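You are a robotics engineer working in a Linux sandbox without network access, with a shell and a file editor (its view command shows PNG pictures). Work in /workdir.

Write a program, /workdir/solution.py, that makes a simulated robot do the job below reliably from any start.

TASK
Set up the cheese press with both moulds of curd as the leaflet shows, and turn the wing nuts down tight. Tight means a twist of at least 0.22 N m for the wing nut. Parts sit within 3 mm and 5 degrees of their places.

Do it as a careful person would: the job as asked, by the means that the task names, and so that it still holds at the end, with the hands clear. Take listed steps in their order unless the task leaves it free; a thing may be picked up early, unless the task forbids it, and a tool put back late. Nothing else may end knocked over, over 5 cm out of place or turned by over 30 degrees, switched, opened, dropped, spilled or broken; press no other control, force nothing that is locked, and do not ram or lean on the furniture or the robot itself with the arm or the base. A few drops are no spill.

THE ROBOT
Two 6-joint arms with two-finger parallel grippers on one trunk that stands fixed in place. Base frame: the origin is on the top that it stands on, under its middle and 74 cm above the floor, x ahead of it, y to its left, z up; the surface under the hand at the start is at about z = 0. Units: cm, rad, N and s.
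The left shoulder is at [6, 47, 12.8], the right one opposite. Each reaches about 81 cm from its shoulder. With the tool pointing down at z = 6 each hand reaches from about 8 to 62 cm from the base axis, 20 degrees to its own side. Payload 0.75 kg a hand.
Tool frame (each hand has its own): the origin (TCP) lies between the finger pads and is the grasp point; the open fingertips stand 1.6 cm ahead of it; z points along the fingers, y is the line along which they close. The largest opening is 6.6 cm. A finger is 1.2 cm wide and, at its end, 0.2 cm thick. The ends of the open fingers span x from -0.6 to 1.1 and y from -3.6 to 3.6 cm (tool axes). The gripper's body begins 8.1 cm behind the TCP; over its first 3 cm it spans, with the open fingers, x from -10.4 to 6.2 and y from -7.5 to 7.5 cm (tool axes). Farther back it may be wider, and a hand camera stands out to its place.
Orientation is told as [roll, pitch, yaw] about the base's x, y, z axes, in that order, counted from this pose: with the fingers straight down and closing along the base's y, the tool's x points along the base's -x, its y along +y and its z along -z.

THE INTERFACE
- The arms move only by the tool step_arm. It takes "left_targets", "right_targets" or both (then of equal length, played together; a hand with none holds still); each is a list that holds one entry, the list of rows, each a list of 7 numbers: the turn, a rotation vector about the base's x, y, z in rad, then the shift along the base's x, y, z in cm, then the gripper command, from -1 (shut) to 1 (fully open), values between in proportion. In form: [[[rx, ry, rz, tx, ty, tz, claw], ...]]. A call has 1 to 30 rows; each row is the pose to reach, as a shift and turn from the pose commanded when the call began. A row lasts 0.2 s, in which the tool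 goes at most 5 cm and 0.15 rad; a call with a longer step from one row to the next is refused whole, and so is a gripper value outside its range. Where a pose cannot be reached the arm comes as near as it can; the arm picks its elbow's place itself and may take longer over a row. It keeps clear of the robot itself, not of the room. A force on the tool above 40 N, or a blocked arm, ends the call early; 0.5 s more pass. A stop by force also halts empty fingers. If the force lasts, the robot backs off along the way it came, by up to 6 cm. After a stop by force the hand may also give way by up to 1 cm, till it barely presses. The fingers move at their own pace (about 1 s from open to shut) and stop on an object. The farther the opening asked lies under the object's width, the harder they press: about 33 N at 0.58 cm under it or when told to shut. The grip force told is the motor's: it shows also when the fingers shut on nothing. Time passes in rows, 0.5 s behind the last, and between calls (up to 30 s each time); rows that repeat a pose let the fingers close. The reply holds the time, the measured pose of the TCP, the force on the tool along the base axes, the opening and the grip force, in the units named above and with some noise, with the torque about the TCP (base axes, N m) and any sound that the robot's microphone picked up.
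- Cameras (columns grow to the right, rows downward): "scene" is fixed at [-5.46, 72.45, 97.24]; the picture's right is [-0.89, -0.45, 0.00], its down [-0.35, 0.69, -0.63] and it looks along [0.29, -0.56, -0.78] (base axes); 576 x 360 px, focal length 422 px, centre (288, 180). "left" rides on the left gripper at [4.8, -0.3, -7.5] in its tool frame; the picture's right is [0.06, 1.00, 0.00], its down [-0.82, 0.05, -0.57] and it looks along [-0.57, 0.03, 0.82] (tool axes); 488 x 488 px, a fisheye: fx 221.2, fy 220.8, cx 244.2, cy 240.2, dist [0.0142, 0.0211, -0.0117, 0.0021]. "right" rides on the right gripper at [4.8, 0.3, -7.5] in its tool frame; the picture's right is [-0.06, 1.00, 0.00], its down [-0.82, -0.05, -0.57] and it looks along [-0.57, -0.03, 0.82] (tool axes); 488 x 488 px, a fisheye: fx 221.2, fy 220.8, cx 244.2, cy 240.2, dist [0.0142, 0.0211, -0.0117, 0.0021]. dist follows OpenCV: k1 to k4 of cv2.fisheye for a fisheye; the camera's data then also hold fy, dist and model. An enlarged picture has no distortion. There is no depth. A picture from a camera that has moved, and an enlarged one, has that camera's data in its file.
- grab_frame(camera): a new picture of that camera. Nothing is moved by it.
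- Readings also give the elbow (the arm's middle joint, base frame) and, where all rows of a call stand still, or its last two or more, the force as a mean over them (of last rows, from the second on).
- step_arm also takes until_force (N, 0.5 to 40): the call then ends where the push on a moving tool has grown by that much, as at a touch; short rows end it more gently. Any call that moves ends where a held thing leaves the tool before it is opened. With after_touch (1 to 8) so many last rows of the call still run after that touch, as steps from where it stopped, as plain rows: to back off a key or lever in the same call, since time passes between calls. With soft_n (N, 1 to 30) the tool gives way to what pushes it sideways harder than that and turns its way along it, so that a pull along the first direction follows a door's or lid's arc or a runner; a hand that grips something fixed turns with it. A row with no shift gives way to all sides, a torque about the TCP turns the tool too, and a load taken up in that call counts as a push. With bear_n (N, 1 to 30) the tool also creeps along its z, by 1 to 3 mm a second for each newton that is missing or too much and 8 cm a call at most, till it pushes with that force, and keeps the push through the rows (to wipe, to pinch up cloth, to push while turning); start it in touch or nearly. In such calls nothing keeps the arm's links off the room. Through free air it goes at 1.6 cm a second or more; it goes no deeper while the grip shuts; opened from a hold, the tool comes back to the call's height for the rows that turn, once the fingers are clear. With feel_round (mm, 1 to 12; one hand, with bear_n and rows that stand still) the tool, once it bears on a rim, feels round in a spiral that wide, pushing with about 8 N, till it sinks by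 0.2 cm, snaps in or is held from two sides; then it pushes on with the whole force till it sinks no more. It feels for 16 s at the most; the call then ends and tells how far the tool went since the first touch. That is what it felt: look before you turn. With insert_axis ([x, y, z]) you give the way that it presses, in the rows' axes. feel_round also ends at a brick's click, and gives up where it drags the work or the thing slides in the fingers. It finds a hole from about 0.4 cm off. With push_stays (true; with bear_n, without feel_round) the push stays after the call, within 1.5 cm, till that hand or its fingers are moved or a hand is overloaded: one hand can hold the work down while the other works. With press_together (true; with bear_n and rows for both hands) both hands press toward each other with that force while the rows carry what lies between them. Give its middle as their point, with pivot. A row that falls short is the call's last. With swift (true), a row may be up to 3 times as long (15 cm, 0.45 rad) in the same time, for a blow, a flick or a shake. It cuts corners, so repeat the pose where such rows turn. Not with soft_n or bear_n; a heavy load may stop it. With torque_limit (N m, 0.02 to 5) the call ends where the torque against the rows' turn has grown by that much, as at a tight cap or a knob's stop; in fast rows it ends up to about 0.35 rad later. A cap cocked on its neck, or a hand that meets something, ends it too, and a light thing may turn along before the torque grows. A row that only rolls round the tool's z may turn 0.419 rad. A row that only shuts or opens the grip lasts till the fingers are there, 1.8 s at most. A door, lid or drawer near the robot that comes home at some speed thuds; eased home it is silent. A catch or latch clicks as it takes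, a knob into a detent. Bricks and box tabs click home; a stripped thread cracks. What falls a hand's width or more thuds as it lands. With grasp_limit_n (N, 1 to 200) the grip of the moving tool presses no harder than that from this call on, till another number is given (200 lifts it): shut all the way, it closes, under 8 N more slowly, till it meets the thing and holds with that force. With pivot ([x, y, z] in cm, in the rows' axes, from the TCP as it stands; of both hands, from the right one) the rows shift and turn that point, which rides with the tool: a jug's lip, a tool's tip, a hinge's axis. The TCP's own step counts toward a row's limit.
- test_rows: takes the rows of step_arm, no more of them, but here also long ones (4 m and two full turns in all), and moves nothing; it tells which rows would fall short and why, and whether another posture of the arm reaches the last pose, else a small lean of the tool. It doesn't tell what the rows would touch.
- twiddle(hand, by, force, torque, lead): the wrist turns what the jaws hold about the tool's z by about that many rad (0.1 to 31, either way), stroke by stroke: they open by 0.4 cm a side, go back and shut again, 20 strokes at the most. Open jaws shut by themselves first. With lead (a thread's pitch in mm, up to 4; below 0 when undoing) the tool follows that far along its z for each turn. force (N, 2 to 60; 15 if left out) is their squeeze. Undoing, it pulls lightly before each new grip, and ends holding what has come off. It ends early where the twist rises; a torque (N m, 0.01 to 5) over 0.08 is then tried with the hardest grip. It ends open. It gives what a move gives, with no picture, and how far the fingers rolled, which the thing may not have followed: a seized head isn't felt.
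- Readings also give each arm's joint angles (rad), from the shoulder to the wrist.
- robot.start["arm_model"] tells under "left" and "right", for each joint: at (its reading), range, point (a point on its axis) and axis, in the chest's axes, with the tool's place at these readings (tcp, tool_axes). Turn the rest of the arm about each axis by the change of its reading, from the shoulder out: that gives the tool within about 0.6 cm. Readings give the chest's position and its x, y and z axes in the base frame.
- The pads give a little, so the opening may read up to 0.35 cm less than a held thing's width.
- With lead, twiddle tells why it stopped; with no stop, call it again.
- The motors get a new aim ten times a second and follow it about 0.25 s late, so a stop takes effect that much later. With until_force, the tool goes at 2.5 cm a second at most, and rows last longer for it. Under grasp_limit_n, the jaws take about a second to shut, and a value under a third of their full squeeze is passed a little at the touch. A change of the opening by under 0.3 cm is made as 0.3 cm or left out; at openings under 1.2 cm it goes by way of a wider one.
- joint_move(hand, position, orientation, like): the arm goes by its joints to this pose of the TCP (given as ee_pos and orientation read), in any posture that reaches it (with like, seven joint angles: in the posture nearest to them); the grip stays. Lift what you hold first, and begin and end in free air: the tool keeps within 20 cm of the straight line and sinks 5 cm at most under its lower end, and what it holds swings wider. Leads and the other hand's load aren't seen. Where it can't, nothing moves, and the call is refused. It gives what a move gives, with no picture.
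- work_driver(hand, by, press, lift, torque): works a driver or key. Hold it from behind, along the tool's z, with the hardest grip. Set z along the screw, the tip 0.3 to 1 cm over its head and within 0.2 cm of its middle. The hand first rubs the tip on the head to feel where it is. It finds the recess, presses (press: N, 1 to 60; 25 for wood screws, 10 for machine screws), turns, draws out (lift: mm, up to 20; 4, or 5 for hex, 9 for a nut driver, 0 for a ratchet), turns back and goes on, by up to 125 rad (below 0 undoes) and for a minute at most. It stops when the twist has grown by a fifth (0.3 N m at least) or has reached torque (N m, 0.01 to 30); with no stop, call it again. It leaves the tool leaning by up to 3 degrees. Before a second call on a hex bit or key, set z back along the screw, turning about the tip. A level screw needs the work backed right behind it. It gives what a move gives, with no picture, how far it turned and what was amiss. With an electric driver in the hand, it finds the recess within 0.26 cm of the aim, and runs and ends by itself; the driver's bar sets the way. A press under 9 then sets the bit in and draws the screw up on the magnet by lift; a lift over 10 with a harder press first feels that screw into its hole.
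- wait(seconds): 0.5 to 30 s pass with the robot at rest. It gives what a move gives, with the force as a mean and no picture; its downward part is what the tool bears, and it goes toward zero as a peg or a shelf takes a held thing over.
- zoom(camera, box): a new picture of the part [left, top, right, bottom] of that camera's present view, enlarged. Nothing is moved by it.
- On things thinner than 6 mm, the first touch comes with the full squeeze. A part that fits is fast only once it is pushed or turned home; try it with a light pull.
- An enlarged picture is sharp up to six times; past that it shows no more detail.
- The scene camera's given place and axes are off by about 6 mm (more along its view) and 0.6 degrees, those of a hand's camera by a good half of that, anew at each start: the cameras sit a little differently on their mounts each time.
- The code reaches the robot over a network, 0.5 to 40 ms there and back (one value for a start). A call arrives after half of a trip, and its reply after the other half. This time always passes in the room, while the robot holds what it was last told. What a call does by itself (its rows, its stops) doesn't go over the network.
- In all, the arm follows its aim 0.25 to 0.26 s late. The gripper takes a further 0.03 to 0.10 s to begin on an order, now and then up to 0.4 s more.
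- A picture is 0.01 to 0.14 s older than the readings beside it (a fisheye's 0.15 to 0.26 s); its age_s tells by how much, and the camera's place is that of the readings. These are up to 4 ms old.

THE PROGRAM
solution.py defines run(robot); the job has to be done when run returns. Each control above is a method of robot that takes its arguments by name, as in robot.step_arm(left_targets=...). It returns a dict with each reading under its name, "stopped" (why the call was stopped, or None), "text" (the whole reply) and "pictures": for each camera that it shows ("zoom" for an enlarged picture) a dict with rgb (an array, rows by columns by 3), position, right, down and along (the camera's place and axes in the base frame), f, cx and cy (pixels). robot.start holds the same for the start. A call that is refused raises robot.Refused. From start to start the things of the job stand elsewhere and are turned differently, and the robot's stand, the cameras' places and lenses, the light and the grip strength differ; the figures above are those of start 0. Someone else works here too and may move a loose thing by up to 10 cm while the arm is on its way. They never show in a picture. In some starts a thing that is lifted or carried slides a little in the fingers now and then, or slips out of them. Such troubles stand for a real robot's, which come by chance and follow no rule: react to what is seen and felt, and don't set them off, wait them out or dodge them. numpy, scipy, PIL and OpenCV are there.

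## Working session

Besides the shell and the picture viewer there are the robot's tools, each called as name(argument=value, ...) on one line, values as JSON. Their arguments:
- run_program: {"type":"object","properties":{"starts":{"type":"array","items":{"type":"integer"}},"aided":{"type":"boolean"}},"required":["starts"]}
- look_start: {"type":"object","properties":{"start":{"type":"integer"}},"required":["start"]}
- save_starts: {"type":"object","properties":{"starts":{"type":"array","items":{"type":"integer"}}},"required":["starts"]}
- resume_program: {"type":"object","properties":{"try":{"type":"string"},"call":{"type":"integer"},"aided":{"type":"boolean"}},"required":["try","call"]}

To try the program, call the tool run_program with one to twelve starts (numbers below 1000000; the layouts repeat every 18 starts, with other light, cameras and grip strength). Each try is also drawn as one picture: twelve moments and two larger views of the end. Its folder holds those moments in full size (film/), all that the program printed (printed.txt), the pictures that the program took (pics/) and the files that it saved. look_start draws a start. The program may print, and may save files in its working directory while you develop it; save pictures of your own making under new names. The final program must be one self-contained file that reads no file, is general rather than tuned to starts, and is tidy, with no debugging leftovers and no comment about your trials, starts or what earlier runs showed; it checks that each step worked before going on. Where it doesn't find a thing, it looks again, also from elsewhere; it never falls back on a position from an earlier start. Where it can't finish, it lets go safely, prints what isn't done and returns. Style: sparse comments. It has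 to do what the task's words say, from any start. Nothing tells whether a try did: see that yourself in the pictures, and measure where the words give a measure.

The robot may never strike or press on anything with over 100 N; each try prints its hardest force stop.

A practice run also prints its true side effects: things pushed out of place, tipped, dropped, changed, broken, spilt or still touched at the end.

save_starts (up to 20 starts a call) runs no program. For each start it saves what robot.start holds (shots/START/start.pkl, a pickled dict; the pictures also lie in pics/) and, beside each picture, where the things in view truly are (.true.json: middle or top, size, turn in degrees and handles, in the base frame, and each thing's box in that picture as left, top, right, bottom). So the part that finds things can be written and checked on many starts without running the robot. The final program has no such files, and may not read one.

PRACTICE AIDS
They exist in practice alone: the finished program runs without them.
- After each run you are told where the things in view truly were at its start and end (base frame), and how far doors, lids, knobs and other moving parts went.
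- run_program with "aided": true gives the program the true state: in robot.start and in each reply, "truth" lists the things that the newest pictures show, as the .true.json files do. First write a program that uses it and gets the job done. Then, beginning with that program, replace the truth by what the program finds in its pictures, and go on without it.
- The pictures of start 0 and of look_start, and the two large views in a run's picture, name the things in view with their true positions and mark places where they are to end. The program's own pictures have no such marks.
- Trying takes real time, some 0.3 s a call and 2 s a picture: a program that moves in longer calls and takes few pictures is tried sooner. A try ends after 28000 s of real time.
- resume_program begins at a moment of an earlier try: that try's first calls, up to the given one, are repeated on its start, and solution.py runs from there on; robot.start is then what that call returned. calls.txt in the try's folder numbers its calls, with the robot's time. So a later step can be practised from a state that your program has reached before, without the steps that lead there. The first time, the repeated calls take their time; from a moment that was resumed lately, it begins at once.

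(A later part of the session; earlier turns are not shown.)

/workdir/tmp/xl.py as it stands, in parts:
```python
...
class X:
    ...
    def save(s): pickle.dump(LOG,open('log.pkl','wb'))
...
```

run_program(starts=[212,213,214,215,216,217,218,219,220,221,222,223])

```text
start 212: the program ran to its end; ended at 1213 s after 702 calls; force stops 0; side effects: none; picture: runs/044_start212/film.png
truly, at the start (base frame, cm): whey pan middle [7.1, 21.9, 1.2], turned -89.0 degrees; press bar middle [35.8, -25.9, 1.0], turned -115.0 degrees; cheese mould middle [31.7, 23.8, 2.6], turned -81.0 degrees; follower middle [31.7, 47.5, 2.0], turned -87.0 degrees; press spring middle [9.4, -2.5, 1.5], turned -121.0 degrees; spring collar middle [20.8, -27.2, 0.5], turned -120.0 degrees; cheese mould middle [22.0, 29.5, 2.6], turned -62.0 degrees; follower middle [21.8, 38.3, 2.0], turned -111.0 degrees; press spring middle [14.0, -10.5, 1.5], turned -59.0 degrees; spring collar middle [14.1, -20.3, 0.5], turned -81.0 degrees; wing nut middle [9.2, -30.1, 1.3], turned -111.0 degrees; wing nut middle [18.4, -33.6, 1.3], turned -73.0 degrees; leaflet middle [47.7, 39.3, 13.3], turned -88.0 degrees; water jug middle [63.0, -45.0, 10.5], turned -75.0 degrees
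truly, at the end (base frame, cm): whey pan middle [24.9, 5.1, 3.0], turned -90.0 degrees; press bar middle [25.0, 5.0, 10.2], turned -90.0 degrees; cheese mould middle [25.0, 1.2, 4.8], turned -37.0 degrees; follower middle [25.1, 1.1, 7.2], turned -87.0 degrees; press spring middle [25.0, 15.7, 12.7], turned -72.0 degrees; spring collar middle [25.0, 15.8, 14.8], turned 78.0 degrees; cheese mould middle [25.0, 8.9, 4.8], turned 27.0 degrees; follower middle [25.0, 8.8, 7.2], turned -20.0 degrees; press spring middle [24.9, -5.8, 12.7], turned -83.0 degrees; spring collar middle [25.0, -5.8, 14.8], turned -101.0 degrees; wing nut middle [25.0, 15.8, 16.5], turned -164.0 degrees; wing nut middle [25.0, -5.8, 16.5], turned 136.0 degrees; leaflet middle [47.7, 39.3, 13.3], turned -88.0 degrees; water jug middle [63.0, -45.0, 10.5], turned -75.0 degrees
The press is set up and both wing nuts are tight.

start 213: the program ran to its end; ended at 1341 s after 784 calls; force stops 0; side effects: none; picture: runs/044_start213/film.png
truly, at the start (base frame, cm): whey pan middle [24.9, 38.4, 1.2], turned -87.0 degrees; press bar middle [46.5, -9.2, 1.0], turned -114.0 degrees; cheese mould middle [36.8, 28.5, 2.6], turned -118.0 degrees; follower middle [39.0, 52.6, 2.0], turned -95.0 degrees; press spring middle [18.7, -0.7, 1.5], turned -107.0 degrees; spring collar middle [12.1, -8.2, 0.5], turned -81.0 degrees; cheese mould middle [38.0, 40.7, 2.6], turned -100.0 degrees; follower middle [27.1, 54.7, 2.0], turned -99.0 degrees; press spring middle [32.5, -12.5, 1.5], turned -58.0 degrees; spring collar middle [18.9, -7.8, 0.5], turned -58.0 degrees; wing nut middle [20.2, -30.8, 1.3], turned -67.0 degrees; wing nut middle [25.0, -30.6, 1.3], turned -97.0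 degrees; leaflet middle [56.1, 28.1, 13.3], turned -98.0 degrees
truly, at the end (base frame, cm): whey pan middle [29.9, 10.1, 3.0], turned -90.0 degrees; press bar middle [29.9, 10.0, 10.2], turned -90.0 degrees; cheese mould middle [29.9, 6.2, 4.8], turned -97.0 degrees; follower middle [30.0, 14.0, 7.2], turned -50.0 degrees; press spring middle [30.0, 20.8, 12.7], turned -99.0 degrees; spring collar middle [30.0, 20.8, 14.8], turned -127.0 degrees; cheese mould middle [29.9, 14.0, 4.8], turned -53.0 degrees; follower middle [29.9, 6.2, 7.2], turned 137.0 degrees; spring collar middle [30.0, -0.8, 14.8], turned -59.0 degrees; wing nut middle [30.0, -0.8, 16.5], turned 20.0 degrees; wing nut middle [30.0, 20.8, 16.5], turned 22.0 degrees
The press is set up and both wing nuts are tight.

start 214: the program ran to its end; ended at 1279 s after 768 calls; force stops 1, the hardest at 42 N; side effects: none; picture: runs/044_start214/film.png
truly, at the start (base frame, cm): whey pan middle [12.6, 18.3, 1.2], turned -77.0 degrees; press bar middle [33.6, -33.1, 1.0], turned -102.0 degrees; cheese mould middle [36.0, 9.0, 2.6], turned -51.0 degrees; follower middle [33.5, 35.9, 2.0], turned -51.0 degrees; press spring middle [20.9, -24.5, 1.5], turned -58.0 degrees; spring collar middle [13.3, -26.9, 0.5], turned -95.0 degrees; cheese mould middle [39.8, 27.1, 2.6], turned -79.0 degrees; follower middle [25.0, 39.4, 2.0], turned -106.0 degrees; press spring middle [21.9, -28.7, 1.5], turned -88.0 degrees; spring collar middle [15.5, -21.4, 0.5], turned -117.0 degrees; wing nut middle [20.9, -40.2, 1.3], turned -78.0 degrees; wing nut middle [13.4, -34.0, 1.3], turned -84.0 degrees; leaflet middle [57.8, 26.5, 13.3], turned -90.0 degrees; water jug middle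 [63.0, -55.0, 10.5], turned -75.0 degrees
truly, at the end (base frame, cm): whey pan middle [24.9, -5.0, 3.0], turned -90.0 degrees; press bar middle [25.0, -5.0, 10.2], turned -90.0 degrees; cheese mould middle [24.9, -1.1, 4.8], turned 73.0 degrees; follower middle [24.9, -9.0, 7.2], turned -113.0 degrees; press spring middle [25.0, 5.7, 12.7], turned -35.0 degrees; spring collar middle [25.0, -15.8, 14.8], turned -103.0 degrees; cheese mould middle [25.0, -9.0, 4.8], turned -135.0 degrees; follower middle [25.0, -1.1, 7.2], turned -31.0 degrees; press spring middle [24.9, -15.8, 12.7], turned -155.0 degrees; spring collar middle [25.0, 5.7, 14.7], turned -100.0 degrees; wing nut middle [25.0, -15.8, 16.5], turned 111.0 degrees; wing nut middle [25.0, 5.8, 16.5], turned -16.0 degrees
The press is set up and both wing nuts are tight.

start 215: the program ran to its end; ended at 1169 s after 681 calls; force stops 0; side effects: none; picture: runs/044_start215/film.png
truly, at the start (base frame, cm): whey pan middle [8.4, 22.5, 1.2], turned -89.0 degrees; press bar middle [33.1, -25.0, 1.0], turned -77.0 degrees; cheese mould middle [27.3, 26.1, 2.6], turned -82.0 degrees; follower middle [32.3, 47.3, 2.0], turned -109.0 degrees; press spring middle [21.2, -14.6, 1.5], turned -80.0 degrees; spring collar middle [7.5, -13.0, 0.5], turned -108.0 degrees; cheese mould middle [29.5, 34.0, 2.6], turned -88.0 degrees; follower middle [21.5, 46.8, 2.0], turned -77.0 degrees; press spring middle [35.8, -7.9, 1.5], turned -53.0 degrees; spring collar middle [23.6, -21.5, 0.5], turned -53.0 degrees; wing nut middle [6.5, -26.7, 1.3], turned -55.0 degrees; wing nut middle [17.3, -32.3, 1.3], turned -102.0 degrees; leaflet middle [52.0, 41.6, 13.3], turned -102.0 degrees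; water jug middle [63.0, -45.0, 10.5], turned -75.0 degrees
truly, at the end (base frame, cm): whey pan middle [24.9, 5.1, 3.0], turned -90.0 degrees; press bar middle [25.0, 5.0, 10.2], turned -90.0 degrees; cheese mould middle [24.9, 1.2, 4.8], turned -171.0 degrees; follower middle [24.9, 1.1, 7.2], turned -168.0 degrees; press spring middle [25.0, -5.8, 12.7], turned -21.0 degrees; spring collar middle [24.9, 15.8, 14.8], turned -108.0 degrees; cheese mould middle [24.9, 9.0, 4.8], turned 3.0 degrees; follower middle [24.9, 8.9, 7.2], turned -123.0 degrees; press spring middle [24.9, 15.8, 12.7], turned -32.0 degrees; spring collar middle [25.0, -5.9, 14.8], turned -129.0 degrees; wing nut middle [25.0, -5.8, 16.5], turned 120.0 degrees; wing nut middle [25.0, 15.8, 16.5], turned -21.0 degrees; leaflet middle [52.0, 41.6, 13.3], turned -102.0 degrees
The press is set up and both wing nuts are tight.

start 216: the program ran to its end; ended at 1312 s after 790 calls; force stops 0; side effects: none; picture: runs/044_start216/film.png
truly, at the start (base frame, cm): whey pan middle [8.5, 16.8, 1.2], turned -119.0 degrees; press bar middle [39.6, -27.9, 1.0], turned -117.0 degrees; cheese mould middle [40.9, 9.5, 2.6], turned -82.0 degrees; follower middle [32.0, 40.7, 2.0], turned -88.0 degrees; press spring middle [15.0, -23.0, 1.5], turned -104.0 degrees; spring collar middle [7.4, -18.5, 0.5], turned -107.0 degrees; cheese mould middle [26.7, 29.3, 2.6], turned -77.0 degrees; follower middle [21.6, 46.3, 2.0], turned -92.0 degrees; press spring middle [24.3, -23.1, 1.5], turned -100.0 degrees; spring collar middle [25.7, -32.0, 0.5], turned -130.0 degrees; wing nut middle [14.4, -35.8, 1.3], turned -85.0 degrees; wing nut middle [20.9, -42.4, 1.3], turned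 -88.0 degrees; leaflet middle [50.7, 38.3, 13.3], turned -96.0 degrees; water jug middle [63.0, -50.0, 10.5], turned -75.0 degrees
truly, at the end (base frame, cm): whey pan middle [24.9, 0.1, 3.0], turned -90.0 degrees; press bar middle [24.9, 0.0, 10.2], turned -90.0 degrees; cheese mould middle [24.9, 4.1, 4.8], turned 42.0 degrees; follower middle [25.0, -3.9, 7.2], turned -135.0 degrees; press spring middle [24.9, 10.8, 12.7], turned 102.0 degrees; spring collar middle [25.0, 10.8, 14.8], turned -74.0 degrees; cheese mould middle [25.0, -3.9, 4.8], turned -81.0 degrees; follower middle [24.9, 4.0, 7.2], turned -21.0 degrees; press spring middle [25.0, -10.9, 12.7], turned -84.0 degrees; spring collar middle [25.1, -10.8, 14.8], turned -105.0 degrees; wing nut middle [25.0, 10.8, 16.5], turned 17.0 degrees; wing nut middle [25.0, -10.8, 16.5], turned 105.0 degrees; leaflet middle [50.7, 38.3, 13.3], turned -96.0 degrees
The press is set up and both wing nuts are tight.

start 217: the program ran to its end; ended at 1239 s after 740 calls; force stops 0; side effects: none; picture: runs/044_start217/film.png
truly, at the start (base frame, cm): whey pan middle [21.5, 34.7, 1.2], turned -99.0 degrees; press bar middle [49.8, -10.4, 1.0], turned -114.0 degrees; cheese mould middle [36.6, 30.7, 2.6], turned -59.0 degrees; follower middle [35.8, 48.9, 2.0], turned -103.0 degrees; press spring middle [19.6, -5.5, 1.5], turned -84.0 degrees; spring collar middle [15.6, -14.9, 0.5], turned -77.0 degrees; cheese mould middle [39.7, 40.3, 2.6], turned -62.0 degrees; follower middle [23.6, 49.1, 2.0], turned -98.0 degrees; press spring middle [17.8, 0.7, 1.5], turned -89.0 degrees; spring collar middle [24.7, -18.8, 0.5], turned -103.0 degrees; wing nut middle [14.1, -29.2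, 1.3], turned -72.0 degrees; wing nut middle [17.8, -22.3, 1.3], turned -71.0 degrees; leaflet middle [55.8, 48.0, 13.3], turned -92.0 degrees
truly, at the end (base frame, cm): whey pan middle [29.9, 10.1, 3.0], turned 90.0 degrees; press bar middle [30.0, 10.0, 10.2], turned -90.0 degrees; cheese mould middle [29.9, 14.0, 4.8], turned 15.0 degrees; follower middle [29.9, 6.1, 7.2], turned -162.0 degrees; press spring middle [30.0, -0.8, 12.7], turned -119.0 degrees; spring collar middle [29.9, 20.8, 14.8], turned 111.0 degrees; cheese mould middle [29.9, 6.1, 4.8], turned -34.0 degrees; follower middle [30.0, 14.0, 7.2], turned -52.0 degrees; press spring middle [29.9, 20.8, 12.7], turned -73.0 degrees; spring collar middle [30.0, -0.8, 14.8], turned -100.0 degrees; wing nut middle [30.0, 20.8, 16.5], turned 18.0 degrees; wing nut middle [30.0, -0.8, 16.5], turned 31.0 degrees; leaflet middle [55.8, 48.0, 13.3], turned -92.0 degrees
The press is set up and both wing nuts are tight.

start 218: the program ran to its end; ended at 1212 s after 721 calls; force stops 0; side effects: none; picture: runs/044_start218/film.png
truly, at the start (base frame, cm): whey pan middle [17.1, 27.6, 1.2], turned -116.0 degrees; press bar middle [39.3, -34.5, 1.0], turned -99.0 degrees; cheese mould middle [44.0, 10.8, 2.6], turned -103.0 degrees; follower middle [45.3, 38.1, 2.0], turned -64.0 degrees; press spring middle [19.0, -12.1, 1.5], turned -76.0 degrees; spring collar middle [20.8, -26.8, 0.5], turned -108.0 degrees; cheese mould middle [45.0, 27.4, 2.6], turned -101.0 degrees; follower middle [36.6, 43.3, 2.0], turned -69.0 degrees; press spring middle [25.9, -17.1, 1.5], turned -70.0 degrees; spring collar middle [26.8, -28.3, 0.5], turned -64.0 degrees; wing nut middle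 [13.4, -36.3, 1.3], turned -89.0 degrees; wing nut middle [31.0, -39.9, 1.3], turned -69.0 degrees; leaflet middle [62.4, 16.9, 13.3], turned -93.0 degrees; water jug middle [68.0, -50.0, 10.5], turned -75.0 degrees
truly, at the end (base frame, cm): whey pan middle [29.9, 0.1, 3.0], turned 90.0 degrees; press bar middle [30.0, 0.0, 10.2], turned -90.0 degrees; cheese mould middle [30.0, -3.8, 4.8], turned -173.0 degrees; follower middle [30.0, -3.8, 7.2], turned -136.0 degrees; press spring middle [29.9, 10.7, 12.7], turned -116.0 degrees; spring collar middle [30.0, 10.9, 14.8], turned -58.0 degrees; cheese mould middle [29.9, 3.9, 4.8], turned -42.0 degrees; follower middle [29.9, 4.0, 7.2], turned -100.0 degrees; press spring middle [30.0, -10.7, 12.7], turned -102.0 degrees; spring collar middle [30.0, -10.8, 14.8], turned -105.0 degrees; wing nut middle [30.0, 10.8, 16.5], turned 20.0 degrees; wing nut middle [30.0, -10.8, 16.5], turned 66.0 degrees
The press is set up and both wing nuts are tight.

start 219: the program ran to its end; ended at 1309 s after 753 calls; force stops 0; side effects: none; picture: runs/044_start219/film.png
truly, at the start (base frame, cm): whey pan middle [12.7, 18.2, 1.2], turned -124.0 degrees; press bar middle [36.9, -30.2, 1.0], turned -118.0 degrees; cheese mould middle [34.8, 18.0, 2.6], turned -89.0 degrees; follower middle [26.0, 32.6, 2.0], turned -93.0 degrees; press spring middle [18.6, -24.4, 1.5], turned -95.0 degrees; spring collar middle [19.1, -28.9, 0.5], turned -81.0 degrees; cheese mould middle [26.7, 22.1, 2.6], turned -107.0 degrees; follower middle [34.7, 31.5, 2.0], turned -54.0 degrees; press spring middle [23.5, -22.1, 1.5], turned -70.0 degrees; spring collar middle [23.7, -29.6, 0.5], turned -83.0 degrees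; wing nut middle [4.9, -32.8, 1.3], turned -60.0 degrees; wing nut middle [20.6, -41.7, 1.3], turned -66.0 degrees; leaflet middle [54.8, 31.1, 13.3], turned -94.0 degrees; water jug middle [63.0, -50.0, 10.5], turned -75.0 degrees
truly, at the end (base frame, cm): whey pan middle [24.9, 0.1, 3.0], turned -90.0 degrees; press bar middle [25.0, -0.1, 10.2], turned -90.0 degrees; cheese mould middle [25.0, 3.9, 4.8], turned -75.0 degrees; follower middle [25.1, -3.9, 7.2], turned -123.0 degrees; press spring middle [25.0, 10.8, 12.7], turned 83.0 degrees; spring collar middle [25.0, -10.8, 14.8], turned -6.0 degrees; cheese mould middle [25.0, -3.8, 4.8], turned -108.0 degrees; follower middle [25.0, 3.8, 7.2], turned 22.0 degrees; press spring middle [25.0, -10.8, 12.7], turned -43.0 degrees; spring collar middle [25.0, 10.8, 14.8], turned 172.0 degrees; wing nut middle [25.0, 10.8, 16.5], turned 15.0 degrees; wing nut middle [25.0, -10.8, 16.5], turned 122.0 degrees; leaflet middle [54.8, 31.1, 13.3], turned -94.0 degrees; water jug middle [63.0, -50.0, 10.5], turned -75.0 degrees
The press is set up and both wing nuts are tight.

start 220: the program ran to its end; ended at 1199 s after 712 calls; force stops 0; side effects: none; picture: runs/044_start220/film.png
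truly, at the start (base frame, cm): whey pan middle [21.4, 22.6, 1.2], turned -85.0 degrees; press bar middle [36.4, -33.2, 1.0], turned -79.0 degrees; cheese mould middle [32.2, 16.1, 2.6], turned -91.0 degrees; follower middle [31.9, 33.9, 2.0], turned -83.0 degrees; press spring middle [8.9, -22.1, 1.5], turned -69.0 degrees; spring collar middle [18.2, -32.3, 0.5], turned -71.0 degrees; cheese mould middle [32.0, 25.0, 2.6], turned -90.0 degrees; follower middle [21.8, 39.2, 2.0], turned -93.0 degrees; press spring middle [21.0, -25.2, 1.5], turned -120.0 degrees; spring collar middle [29.1, -31.4, 0.5], turned -79.0 degrees; wing nut middle [9.3, -30.9, 1.3], turned -76.0 degrees; wing nut middle [23.2, -43.4, 1.3], turned -76.0 degrees; leaflet middle [48.4, 31.5, 13.3], turned -96.0 degrees
truly, at the end (base frame, cm): whey pan middle [24.9, -5.1, 3.0], turned -90.0 degrees; press bar middle [25.0, -5.1, 10.2], turned -90.0 degrees; cheese mould middle [24.9, -9.0, 4.8], turned -139.0 degrees; follower middle [24.9, -1.1, 7.2], turned -84.0 degrees; press spring middle [25.0, -15.8, 12.7], turned -99.0 degrees; spring collar middle [25.0, -15.9, 14.8], turned -41.0 degrees; cheese mould middle [24.9, -1.1, 4.8], turned 30.0 degrees; follower middle [24.9, -8.9, 7.2], turned 28.0 degrees; press spring middle [25.0, 5.7, 12.7], turned -120.0 degrees; spring collar middle [25.0, 5.7, 14.8], turned -49.0 degrees; wing nut middle [25.0, 5.8, 16.5], turned 151.0 degrees; wing nut middle [25.0, -15.8, 16.5], turned 109.0 degrees; leaflet middle [48.4, 31.5, 13.3], turned -96.0 degrees
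The press is set up and both wing nuts are tight.

start 221: the program ran to its end; ended at 1410 s after 880 calls; force stops 0; side effects: none; picture: runs/044_start221/film.png
truly, at the start (base frame, cm): whey pan middle [15.1, 19.6, 1.2], turned -52.0 degrees; press bar middle [41.0, -23.7, 1.0], turned -102.0 degrees; cheese mould middle [36.3, 22.1, 2.6], turned -92.0 degrees; follower middle [35.6, 43.0, 2.0], turned -95.0 degrees; press spring middle [19.6, -24.7, 1.5], turned -122.0 degrees; spring collar middle [26.9, -33.6, 0.5], turned -71.0 degrees; cheese mould middle [33.4, 31.4, 2.6], turned -89.0 degrees; follower middle [27.2, 39.6, 2.0], turned -62.0 degrees; press spring middle [24.4, -23.2, 1.5], turned -72.0 degrees; spring collar middle [30.6, -27.4, 0.5], turned -116.0 degrees; wing nut middle [20.9, -41.8, 1.3], turned -110.0 degrees; wing nut middle [34.2, -42.6, 1.3], turned -74.0 degrees; leaflet middle [58.8, 30.2, 13.3], turned -106.0 degrees; water jug middle [68.0, -50.0, 10.5], turned -75.0 degrees
truly, at the end (base frame, cm): whey pan middle [29.9, 0.1, 3.0], turned -90.0 degrees; press bar middle [30.0, 0.1, 10.2], turned -90.0 degrees; cheese mould middle [29.9, -3.7, 4.8], turned -148.0 degrees; follower middle [29.9, -3.8, 7.2], turned 145.0 degrees; press spring middle [29.9, 10.9, 12.7], turned -73.0 degrees; spring collar middle [30.0, 10.7, 14.8], turned -58.0 degrees; cheese mould middle [29.9, 4.0, 4.8], turned 45.0 degrees; follower middle [30.0, 4.0, 7.2], turned -6.0 degrees; press spring middle [30.0, -10.8, 12.7], turned -12.0 degrees; spring collar middle [30.1, -10.8, 14.8], turned -115.0 degrees; wing nut middle [30.0, 10.8, 16.5], turned -12.0 degrees; wing nut middle [30.0, -10.8, 16.5],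 turned 16.0 degrees
The press is set up and both wing nuts are tight.

start 222: the program ran to its end; ended at 1279 s after 765 calls; force stops 0; side effects: none; picture: runs/044_start222/film.png
truly, at the start (base frame, cm): whey pan middle [16.2, 25.2, 1.2], turned -111.0 degrees; press bar middle [46.3, -26.9, 1.0], turned -111.0 degrees; cheese mould middle [42.9, 15.9, 2.6], turned -99.0 degrees; follower middle [34.7, 38.6, 2.0], turned -80.0 degrees; press spring middle [11.6, -13.0, 1.5], turned -94.0 degrees; spring collar middle [10.7, -23.9, 0.5], turned -77.0 degrees; cheese mould middle [33.9, 24.5, 2.6], turned -84.0 degrees; follower middle [28.6, 47.0, 2.0], turned -114.0 degrees; press spring middle [17.6, -15.0, 1.5], turned -56.0 degrees; spring collar middle [17.7, -29.8, 0.5], turned -116.0 degrees; wing nut middle [18.9, -36.8, 1.3], turned -109.0 degrees; wing nut middle [26.1, -41.5, 1.3], turned -87.0 degrees; water jug middle [68.0, -50.0, 10.5], turned -75.0 degrees; leaflet middle [63.4, 26.5, 13.3], turned -90.0 degrees
truly, at the end (base frame, cm): whey pan middle [29.9, 0.1, 3.0], turned -90.0 degrees; press bar middle [30.0, 0.0, 10.2], turned -90.0 degrees; cheese mould middle [29.9, -3.7, 4.8], turned -128.0 degrees; follower middle [30.0, -3.7, 7.2], turned -168.0 degrees; press spring middle [30.0, 10.7, 12.7], turned -77.0 degrees; spring collar middle [30.0, -10.8, 14.8], turned -107.0 degrees; cheese mould middle [29.9, 3.9, 4.8], turned 9.0 degrees; follower middle [29.9, 3.8, 7.2], turned -39.0 degrees; press spring middle [30.0, -10.7, 12.7], turned -157.0 degrees; spring collar middle [30.0, 10.8, 14.8], turned -117.0 degrees; wing nut middle [30.0, 10.8, 16.5], turned 16.0 degrees; wing nut middle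 [30.0, -10.8, 16.5], turned -50.0 degrees
The press is set up and both wing nuts are tight.

start 223: the program ran to its end; ended at 1203 s after 705 calls; force stops 0; side effects: none; picture: runs/044_start223/film.png
truly, at the start (base frame, cm): whey pan middle [12.8, 19.7, 1.2], turned -97.0 degrees; press bar middle [40.4, -33.0, 1.0], turned -90.0 degrees; cheese mould middle [31.5, 15.5, 2.6], turned -113.0 degrees; follower middle [29.7, 33.1, 2.0], turned -93.0 degrees; press spring middle [15.1, -26.5, 1.5], turned -66.0 degrees; spring collar middle [21.2, -35.6, 0.5], turned -96.0 degrees; cheese mould middle [26.4, 24.8, 2.6], turned -71.0 degrees; follower middle [21.9, 38.0, 2.0], turned -72.0 degrees; press spring middle [24.0, -23.4, 1.5], turned -84.0 degrees; spring collar middle [32.2, -24.4, 0.5], turned -123.0 degrees; wing nut middle [7.2, -32.6, 1.3], turned -87.0 degrees; wing nut middle [34.0, -46.6, 1.3], turned -94.0 degrees; leaflet middle [49.0, 13.3, 13.3], turned -94.0 degrees; water jug middle [63.0, -55.0, 10.5], turned -75.0 degrees
truly, at the end (base frame, cm): whey pan middle [24.9, -4.9, 3.0], turned -90.0 degrees; press bar middle [24.9, -5.0, 10.2], turned -90.0 degrees; cheese mould middle [24.9, -8.9, 4.8], turned -114.0 degrees; follower middle [24.9, -8.9, 7.2], turned -105.0 degrees; press spring middle [25.0, -15.8, 12.7], turned -95.0 degrees; spring collar middle [25.0, -15.8, 14.8], turned 5.0 degrees; cheese mould middle [24.9, -1.0, 4.8], turned 47.0 degrees; follower middle [24.9, -1.1, 7.2], turned 18.0 degrees; press spring middle [24.9, 5.7, 12.7], turned -36.0 degrees; spring collar middle [25.0, 5.8, 14.8], turned 166.0 degrees; wing nut middle [25.0, 5.8, 16.5], turned 151.0 degrees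; wing nut middle [25.0, -15.8, 16.5], turned 137.0 degrees
The press is set up and both wing nuts are tight.
```

```bash
cd /workdir; cmp solution.py tmp/solution_044.py && echo same; ls runs/044_start213 runs/044_start213/film; ls runs/044_start213/pics | tail -12; ls runs/044_start214; cat runs/044_start214/printed.txt; head -5 runs/044_start214/calls.txt; grep -n -i -E "stop|force" runs/044_start214/calls.txt | head
```

```text
same
runs/044_start213:
calls.txt
film
film.png
pics
printed.txt
solution.py

runs/044_start213/film:
00_0s.png
01_50s.png
02_89s.png
03_143s.png
04_204s.png
05_324s.png
06_448s.png
07_668s.png
08_781s.png
09_975s.png
10_1143s.png
11_1341s.png
751_zoom.json
751_zoom.png
761_zoom.json
761_zoom.png
766_zoom.json
766_zoom.png
767_left.json
767_left.png
768_zoom.json
768_zoom.png
805_zoom.json
805_zoom.png
calls.txt
film
film.png
pics
printed.txt
solution.py
The press is set up and both wing nuts are tight.
1 0.8 s joint_move
2 3.0 s step_arm
3 3.7 s joint_move
4 5.1 s step_arm
5 5.8 s joint_move
```

View /workdir/runs/044_start213/film.png

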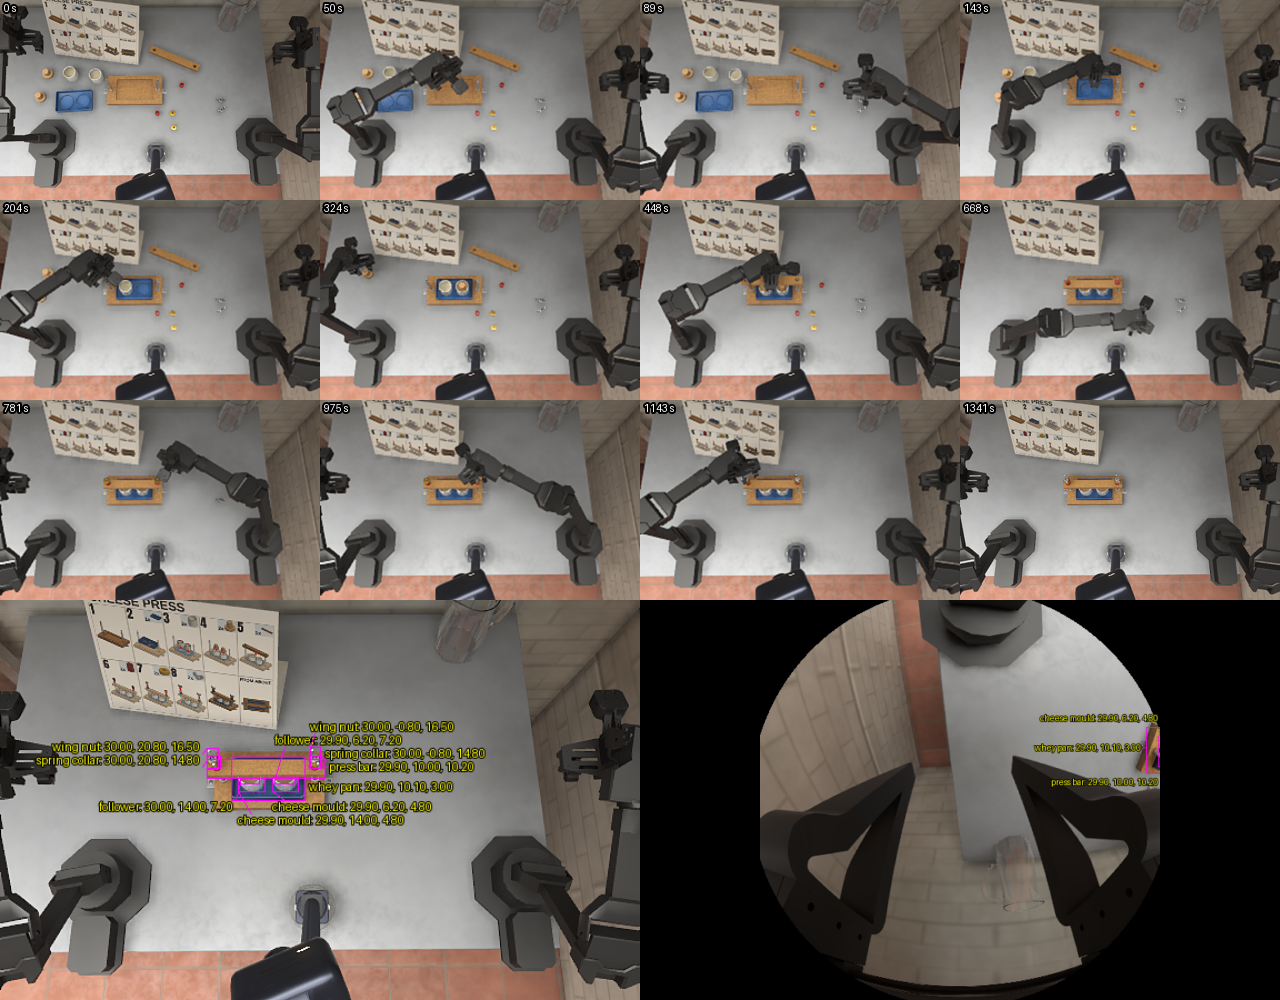

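View /workdir/runs/044_start214/film.png

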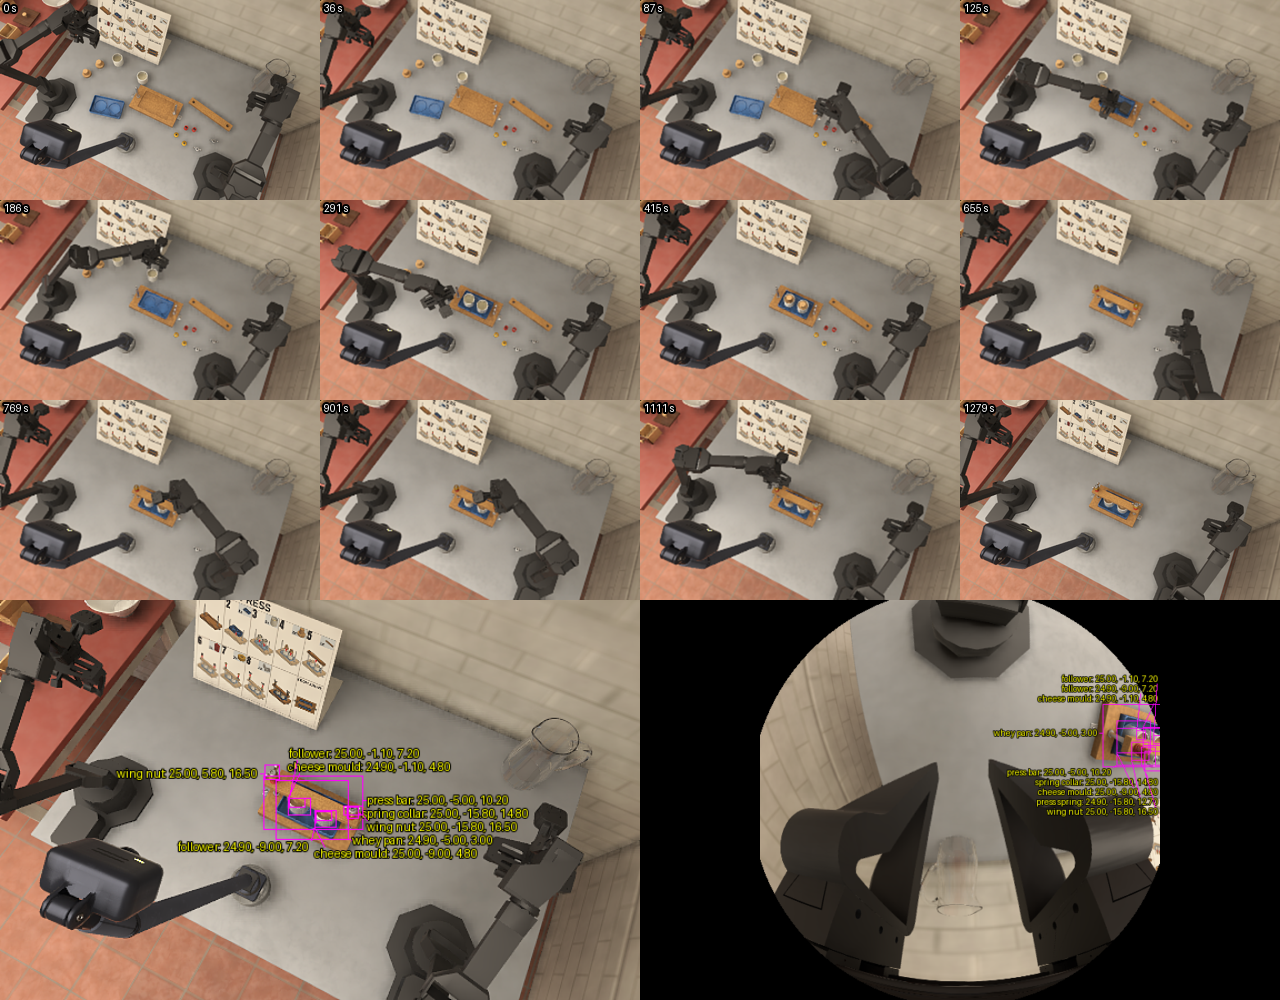

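```bash
cd /workdir; python - <<'E'
from PIL import Image
import glob,os
im=Image.open('runs/044_start213/film/11_1341s.png'); print(im.size)
w,h=im.size
c=im.crop((int(w*.29),int(h*.33),int(w*.55),int(h*.56))); c=c.resize((c.width*6,c.height*6),Image.BICUBIC)
c.save('tmp/c213.png')
print(' '.join(os.path.basename(p)[:-4] for p in sorted(glob.glob('runs/044_start213/pics/*.png'))[-60:]))
E
python - <<'E'
L=[l.split() for l in open('/workdir/runs/044_start214/calls.txt')]
t=0;out=[]
for l in L:
    d=float(l[1])-t;t=float(l[1])
    out.append({'step_arm':'%.1f'%d,'zoom':'Z[%s]'%l[0],'grab_frame':'G[%s]'%l[0],'joint_move':'J[%s]'%l[0]}[l[3]])
print(' '.join(out))
E
cat mont.py
```

```text
(640, 400)
400_zoom 411_zoom 420_left 421_zoom 422_zoom 426_left 427_zoom 436_zoom 440_zoom 451_left 452_zoom 455_left 456_zoom 464_zoom 467_zoom 468_left 469_zoom 485_zoom 490_right 491_zoom 499_zoom 504_zoom 505_right 506_zoom 522_zoom 529_left 530_zoom 537_zoom 540_zoom 541_left 542_zoom 552_zoom 558_right 559_zoom 566_zoom 571_zoom 572_right 573_zoom 588_zoom 590_zoom 591_right 592_zoom 611_zoom 615_right 616_zoom 624_zoom 630_zoom 631_right 632_zoom 720_right 721_zoom 730_zoom 735_zoom 750_left 751_zoom 761_zoom 766_zoom 767_left 768_zoom 805_zoom
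J[1] 2.2 J[3] 1.4 J[5] 4.2 G[7] Z[8] 1.0 G[10] 3.9 G[12] 3.3 G[14] 5.5 G[16] 2.4 G[18] 2.9 G[20] 2.1 G[22] 4.3 J[24] 4.2 G[26] Z[27] 1.0 G[29] 3.9 G[31] 3.5 G[33] 5.5 G[35] 2.4 G[37] 2.9 G[39] 2.1 G[41] 4.1 G[43] 4.0 G[45] Z[46] Z[47] Z[48] 3.6 G[50] Z[51] 4.0 G[53] 2.9 J[55] 2.8 G[57] Z[58] Z[59] Z[60] Z[61] Z[62] Z[63] 2.2 G[65] 3.4 J[67] 3.8 1.7 G[70] 1.0 1.1 1.2 0.9 0.9 0.9 1.6 1.1 G[79] 3.9 2.0 2.9 1.7 G[84] 1.5 G[86] G[87] 1.3 1.2 1.1 1.3 0.9 1.0 2.5 2.1 0.9 2.0 0.9 0.9 0.9 1.8 1.1 2.4 2.5 G[105] G[106] Z[107] 5.2 G[109] G[110] Z[111] 3.6 1.3 G[114] Z[115] 1.9 G[117] Z[118] Z[119] J[120] 1.8 G[122] Z[123] 1.0 1.0 1.3 1.3 0.9 0.9 2.6 1.2 2.5 0.9 1.3 4.1 G[136] Z[137] 1.1 0.9 1.3 1.3 0.9 1.0 1.5 1.1 0.9 Z[147] 2.3 5.2 1.3 Z[151] G[152] Z[153] 1.2 1.1 1.0 0.9 0.9 0.9 1.0 0.9 0.9 0.9 0.9 1.0 0.9 0.9 1.7 1.3 1.1 1.3 6.1 1.1 G[174] G[175] Z[176] 5.4 1.7 G[179] G[180] Z[181] 1.7 3.1 1.8 G[185] Z[186] 1.1 1.1 1.1 0.9 0.9 0.9 1.0 1.7 1.1 0.9 Z[197] 2.9 1.9 4.1 1.4 Z[202] G[203] Z[204] 1.0 1.0 0.9 1.0 0.9 0.9 0.9 0.9 1.0 0.9 1.3 0.9 0.9 1.0 0.9 0.9 2.2 1.3 2.5 1.7 G[225] G[226] Z[227] 5.5 1.7 G[230] G[231] Z[232] 3.5 G[234] G[235] Z[236] 12.2 3.3 1.5 G[240] Z[241] 1.2 1.1 1.1 1.1 1.0 0.9 1.5 1.1 Z[250] 2.0 3.6 2.3 1.9 Z[255] G[256] Z[257] 1.0 0.9 1.0 0.9 0.9 0.9 0.9 1.0 0.9 0.9 1.7 1.0 0.9 1.1 1.1 0.9 1.0 1.1 1.1 1.7 1.3 Z[279] 4.8 4.3 1.3 1.4 G[284] Z[285] 1.0 1.1 1.1 1.1 1.2 1.5 1.1 Z[293] 1.9 1.9 4.7 Z[297] G[298] Z[299] 1.0 0.9 0.9 0.9 1.8 0.9 1.1 0.9 0.9 0.9 1.4 1.3 0.9 0.9 2.2 1.3 Z[316] 5.4 J[318] 3.8 1.3 G[321] 1.0 1.1 1.1 1.0 1.5 1.1 G[328] 1.7 1.9 3.5 G[332] G[333] 1.4 0.9 1.1 0.9 1.8 1.1 1.1 1.1 1.1 1.1 1.2 1.1 1.1 1.1 1.0 0.9 1.3 2.1 G[352] 5.5 1.7 1.3 G[356] Z[357] 1.1 1.1 1.1 1.1 0.9 1.0 1.7 1.1 Z[366] 1.9 3.2 1.9 Z[370] G[371] Z[372] 1.1 1.2 0.9 1.7 1.1 1.1 1.2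 1.1 1.1 1.1 1.1 1.0 0.9 1.3 1.7 Z[388] 2.0 1.9 1.3 G[392] Z[393] 1.0 1.1 1.2 1.1 1.1 1.9 1.1 Z[401] 2.2 1.9 4.1 Z[405] G[406] Z[407] 1.0 1.1 1.7 1.1 1.2 1.1 1.1 1.1 1.2 0.9 1.3 1.7 Z[420] 14.7 1.1 1.3 G[424] Z[425] 1.0 1.2 1.1 0.9 1.1 1.5 1.2 Z[433] 2.0 3.1 1.9 Z[437] G[438] Z[439] 1.0 1.1 0.9 1.3 1.1 1.2 0.9 0.9 1.3 1.2 Z[450] 5.9 1.8 1.9 1.3 G[455] Z[456] 1.0 1.1 1.1 1.2 1.5 1.4 1.3 3.4 1.9 G[466] Z[467] 8.3 1.5 G[470] Z[471] 1.0 1.1 1.2 0.9 1.1 1.5 1.1 Z[479] 3.0 2.1 2.3 1.9 Z[484] G[485] Z[486] 1.0 0.9 1.0 0.9 1.7 1.1 1.2 0.9 0.9 1.3 1.1 Z[498] 11.6 1.1 1.6 G[502] Z[503] 1.1 1.2 1.1 1.1 0.9 0.9 1.2 1.3 1.1 Z[513] 7.0 2.0 1.9 Z[517] G[518] Z[519] 1.2 1.2 0.9 0.9 0.9 1.0 0.9 0.9 0.9 1.1 1.2 1.1 7.7 3.1 0.9 1.1 1.2 0.9 1.3 5.5 0.9 1.0 1.9 5.5 1.5 5.5 1.2 1.9 7.9 1.5 5.6 0.9 1.9 7.1 1.5 5.5 1.2 0.9 2.1 5.5 1.6 5.5 1.1 1.9 8.7 1.6 5.5 0.9 2.1 1.3 1.4 1.5 Z[572] 2.6 2.2 2.1 8.3 1.5 5.5 1.2 0.9 0.9 2.1 6.3 1.6 5.5 0.9 0.9 0.9 2.0 8.9 6.5 1.7 1.5 5.6 0.9 2.1 6.5 6.5 1.3 1.6 5.5 0.9 2.1 6.5 6.6 1.1 1.3 5.5 1.0 2.1 7.7 2.3 1.1 1.1 1.1 1.1 1.0 1.3 1.1 1.3 Z[621] 2.5 2.3 0.9 1.9 1.0 1.1 1.1 1.2 1.1 0.9 1.3 1.3 4.0 2.7 1.3 G[637] Z[638] 1.2 1.1 1.3 1.2 0.9 0.9 1.3 1.1 Z[647] 2.7 3.6 1.9 1.3 Z[652] 1.0 0.9 1.1 1.2 0.9 1.3 1.7 1.7 5.3 J[662] 4.5 1.0 1.3 G[666] Z[667] 1.2 1.0 1.1 0.9 1.3 1.1 0.9 Z[675] 2.2 3.5 1.9 Z[679] G[680] Z[681] 1.3 1.2 0.9 0.9 0.9 1.0 0.9 0.9 1.1 1.1 1.1 1.2 6.5 2.9 0.9 1.2 1.1 0.9 1.5 5.5 1.0 2.1 5.1 1.5 5.5 2.0 6.3 1.5 5.5 2.0 6.3 1.3 5.5 1.9 6.4 1.3 5.5 2.1 6.3 1.6 5.5 2.1 6.3 1.5 5.6 1.9 6.3 1.5 5.6 2.1 6.9 6.5 1.3 1.6 5.5 1.9 6.9 6.5 1.4 1.5 5.5 2.1 7.3 6.6 1.3 1.3 5.5 2.1 1.4 1.1 1.9 Z[753] 2.6 1.9 0.9 2.1 6.5 3.2 1.1 1.1 1.1 1.1 1.2 0.9 1.3 1.3 4.7
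import sys, cv2, numpy as np
def mont(files,out,cols=2,scale=1.0):
    ims=[cv2.imread(f) if isinstance(f,str) else f for f in files]
    ims=[cv2.resize(i,None,fx=scale,fy=scale,interpolation=cv2.INTER_CUBIC if scale>1 else cv2.INTER_AREA) for i in ims]
    h=max(i.shape[0] for i in ims); w=max(i.shape[1] for i in ims)
    rows=(len(ims)+cols-1)//cols
    M=np.zeros((rows*h,cols*w,3),np.uint8)
    for k,i in enumerate(ims):
        M[k//cols*h:k//cols*h+i.shape[0],k%cols*w:k%cols*w+i.shape[1]]=i
        if isinstance(files[k],str): cv2.putText(M,files[k].split('/')[-1][:-4],(k%cols*w+3,k//cols*h+14),0,0.45,(0,255,255),1)
    cv2.imwrite(out,M)
if __name__=='__main__':
    mont(sys.argv[4:],sys.argv[1],int(sys.argv[2]),float(sys.argv[3]))
```

View /workdir/tmp/c213.png

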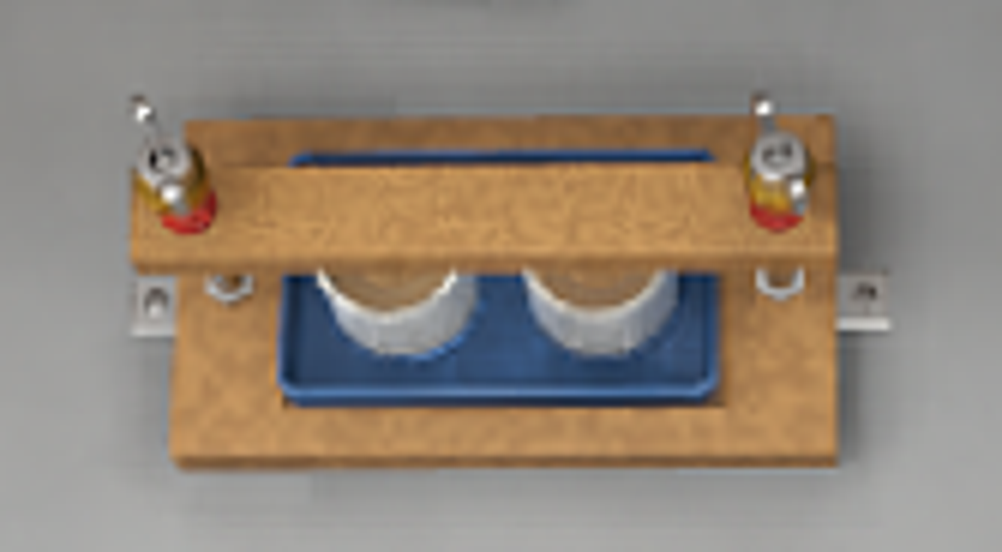

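```bash
cd /workdir; P=runs/044_start214/pics; ls $P | grep png | sed 's/.png//' | tr '\n' ' '; sed -n '120,137p' runs/044_start214/calls.txt | tr '\n' ';'; cat > solution.py <<'E'
def run(robot):
    print(robot.start["stopped"])
    print(robot.start["text"][:900])
E
```

```text
000_left 000_right 000_scene 008_right 009_zoom 012_right 014_right 017_right 020_right 022_right 025_right 027_right 032_left 033_zoom 036_left 038_left 041_left 044_left 046_left 049_left 051_left 054_left 056_left 057_zoom 058_zoom 059_zoom 062_left 063_zoom 065_left 070_right 071_zoom 072_zoom 073_zoom 074_zoom 075_zoom 076_zoom 079_right 086_left 096_left 103_left 105_left 106_left 127_left 128_left 129_zoom 132_left 133_left 134_zoom 137_left 138_zoom 140_left 141_zoom 142_zoom 146_left 147_zoom 162_left 163_zoom 174_zoom 179_zoom 180_left 181_zoom 204_left 205_left 206_zoom 209_left 210_left 211_zoom 216_left 217_zoom 228_zoom 234_zoom 235_left 236_zoom 259_left 260_left 261_zoom 264_left 265_left 266_zoom 268_left 269_left 270_zoom 275_left 276_zoom 285_zoom 291_zoom 292_left 293_zoom 316_zoom 322_left 323_zoom 331_zoom 335_zoom 336_left 337_zoom 355_zoom 361_right 368_right 372_right 373_right 393_right 398_right 399_zoom 408_zoom 412_zoom 413_right 414_zoom 431_zoom 435_right 436_zoom 445_zoom 449_zoom 450_right 451_zoom 464_zoom 469_right 470_zoom 478_zoom 482_zoom 483_right 484_zoom 495_zoom 501_right 502_zoom 512_right 513_zoom 516_right 517_zoom 526_zoom 531_zoom 532_right 533_zoom 545_zoom 550_right 551_zoom 561_zoom 565_zoom 566_right 567_zoom 623_zoom 675_zoom 692_right 693_zoom 702_zoom 707_zoom 722_left 723_zoom 731_zoom 735_zoom 736_left 737_zoom 813_zoom 120 168.7 s joint_move;121 170.5 s step_arm;122 170.5 s grab_frame;123 170.6 s zoom;124 171.6 s step_arm;125 172.6 s step_arm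;126 173.9 s step_arm;127 175.2 s step_arm;128 176.1 s step_arm;129 177.0 s step_arm;130 179.6 s step_arm;131 180.8 s step_arm;132 183.3 s step_arm;133 184.2 s step_arm;134 185.5 s step_arm;135 189.6 s step_arm;136 189.6 s grab_frame;137 189.7 s zoom;
```

resume_program(try="044_start214", call=130, aided=true)

```text
start 214: the program ran to its end; ended at 180 s after 0 calls; force stops 0; side effects: cheese mould1 is still touched; picture: runs/045_start214/film.png
truly, at the start (base frame, cm): whey pan middle [12.6, 18.3, 1.2], turned -77.0 degrees; press bar middle [33.6, -33.1, 1.0], turned -102.0 degrees; cheese mould middle [36.0, 9.0, 2.6], turned -51.0 degrees; follower middle [33.5, 35.9, 2.0], turned -51.0 degrees; press spring middle [20.9, -24.5, 1.5], turned -58.0 degrees; spring collar middle [13.3, -26.9, 0.5], turned -95.0 degrees; cheese mould middle [39.8, 27.1, 2.6], turned -79.0 degrees; follower middle [25.0, 39.4, 2.0], turned -106.0 degrees; press spring middle [21.9, -28.7, 1.5], turned -88.0 degrees; spring collar middle [15.5, -21.4, 0.5], turned -117.0 degrees; wing nut middle [20.9, -40.2, 1.3], turned -78.0 degrees; wing nut middle [13.4, -34.0, 1.3], turned -84.0 degrees; leaflet middle [57.8, 26.5, 13.3], turned -90.0 degrees; water jug middle [63.0, -55.0, 10.5], turned -75.0 degrees
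truly, at the end (base frame, cm): whey pan middle [24.9, -5.0, 3.0], turned -90.0 degrees; press bar middle [33.6, -33.1, 1.0], turned -102.0 degrees; cheese mould middle [39.9, 4.8, 2.6], turned -51.0 degrees; follower middle [33.5, 35.9, 2.0], turned -51.0 degrees; press spring middle [20.9, -24.5, 1.5], turned -58.0 degrees; spring collar middle [13.3, -26.9, 0.5], turned -95.0 degrees; cheese mould middle [39.8, 27.1, 2.6], turned -79.0 degrees; follower middle [25.0, 39.4, 2.0], turned -106.0 degrees; press spring middle [21.9, -28.7, 1.5], turned -88.0 degrees; spring collar middle [15.5, -21.4, 0.5], turned -117.0 degrees; wing nut middle [20.9, -40.2, 1.3], turned -78.0 degrees; wing nut middle [13.4, -34.0, 1.3], turned -84.0 degrees; leaflet middle [57.8, 26.5, 13.3], turned -90.0 degrees
None
time_s: 179.6
left_ee_pos: [41.22, 4.76, 6.83]
left_orientation: [0.03, -0.017, -0.078]
left_wrist_force: [-6.7, 6.6, 36.6]
left_torque: [1.37, 0.27, 0.19]
left_grip_width: 6.6
left_finger_force: 0.1
left_joint angles: [0.888, 0.782, 0.0, 0.894, -0.033, 1.477, 0.812]
left_elbow: [22.01, 27.3, 29.89]
right_ee_pos: [21.73, -50.52, 28.14]
right_orientation: [-0.063, -0.016, -0.051]
right_wrist_force: [-0.6, 1.7, -0.5]
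right_torque: [-0.03, 0.03, 0.0]
right_grip_width: 6.6
right_finger_force: 0.0
right_joint angles: [-0.145, -0.648, 0.0, 1.957, -0.063, 1.81, -0.11]
right_elbow: [-7.19, -45.08, 40.32]
left joints allow a turn about the tool's z of: [3.84, -2.269]
chest position: [-0.0, -0.0, 12.8]
chest axes: [[1.0, 0.0, 0.0005], [0.0, 1.0, 0.0001], [-0.0005, -0.0001, 1.0]]
```

```bash
cd /workdir; cp tmp/solution_044.py solution.py; ls runs | tail -2
```

```text
044_start223
045_start214
```

```bash
cd /workdir; cmp solution.py tmp/solution_044.py && echo restored; P=runs/044_start214/pics; python mont.py tmp/m214.png 3 0.8 $P/140_left.png $P/141_zoom.png $P/146_left.png $P/147_zoom.png $P/162_left.png $P/163_zoom.png; ls runs/045_start214 runs/045_start214/pics
```

```text
restored
runs/045_start214:
calls.txt
film
film.png
printed.txt
solution.pyls: cannot access 'runs/045_start214/pics': No such file or directory
```

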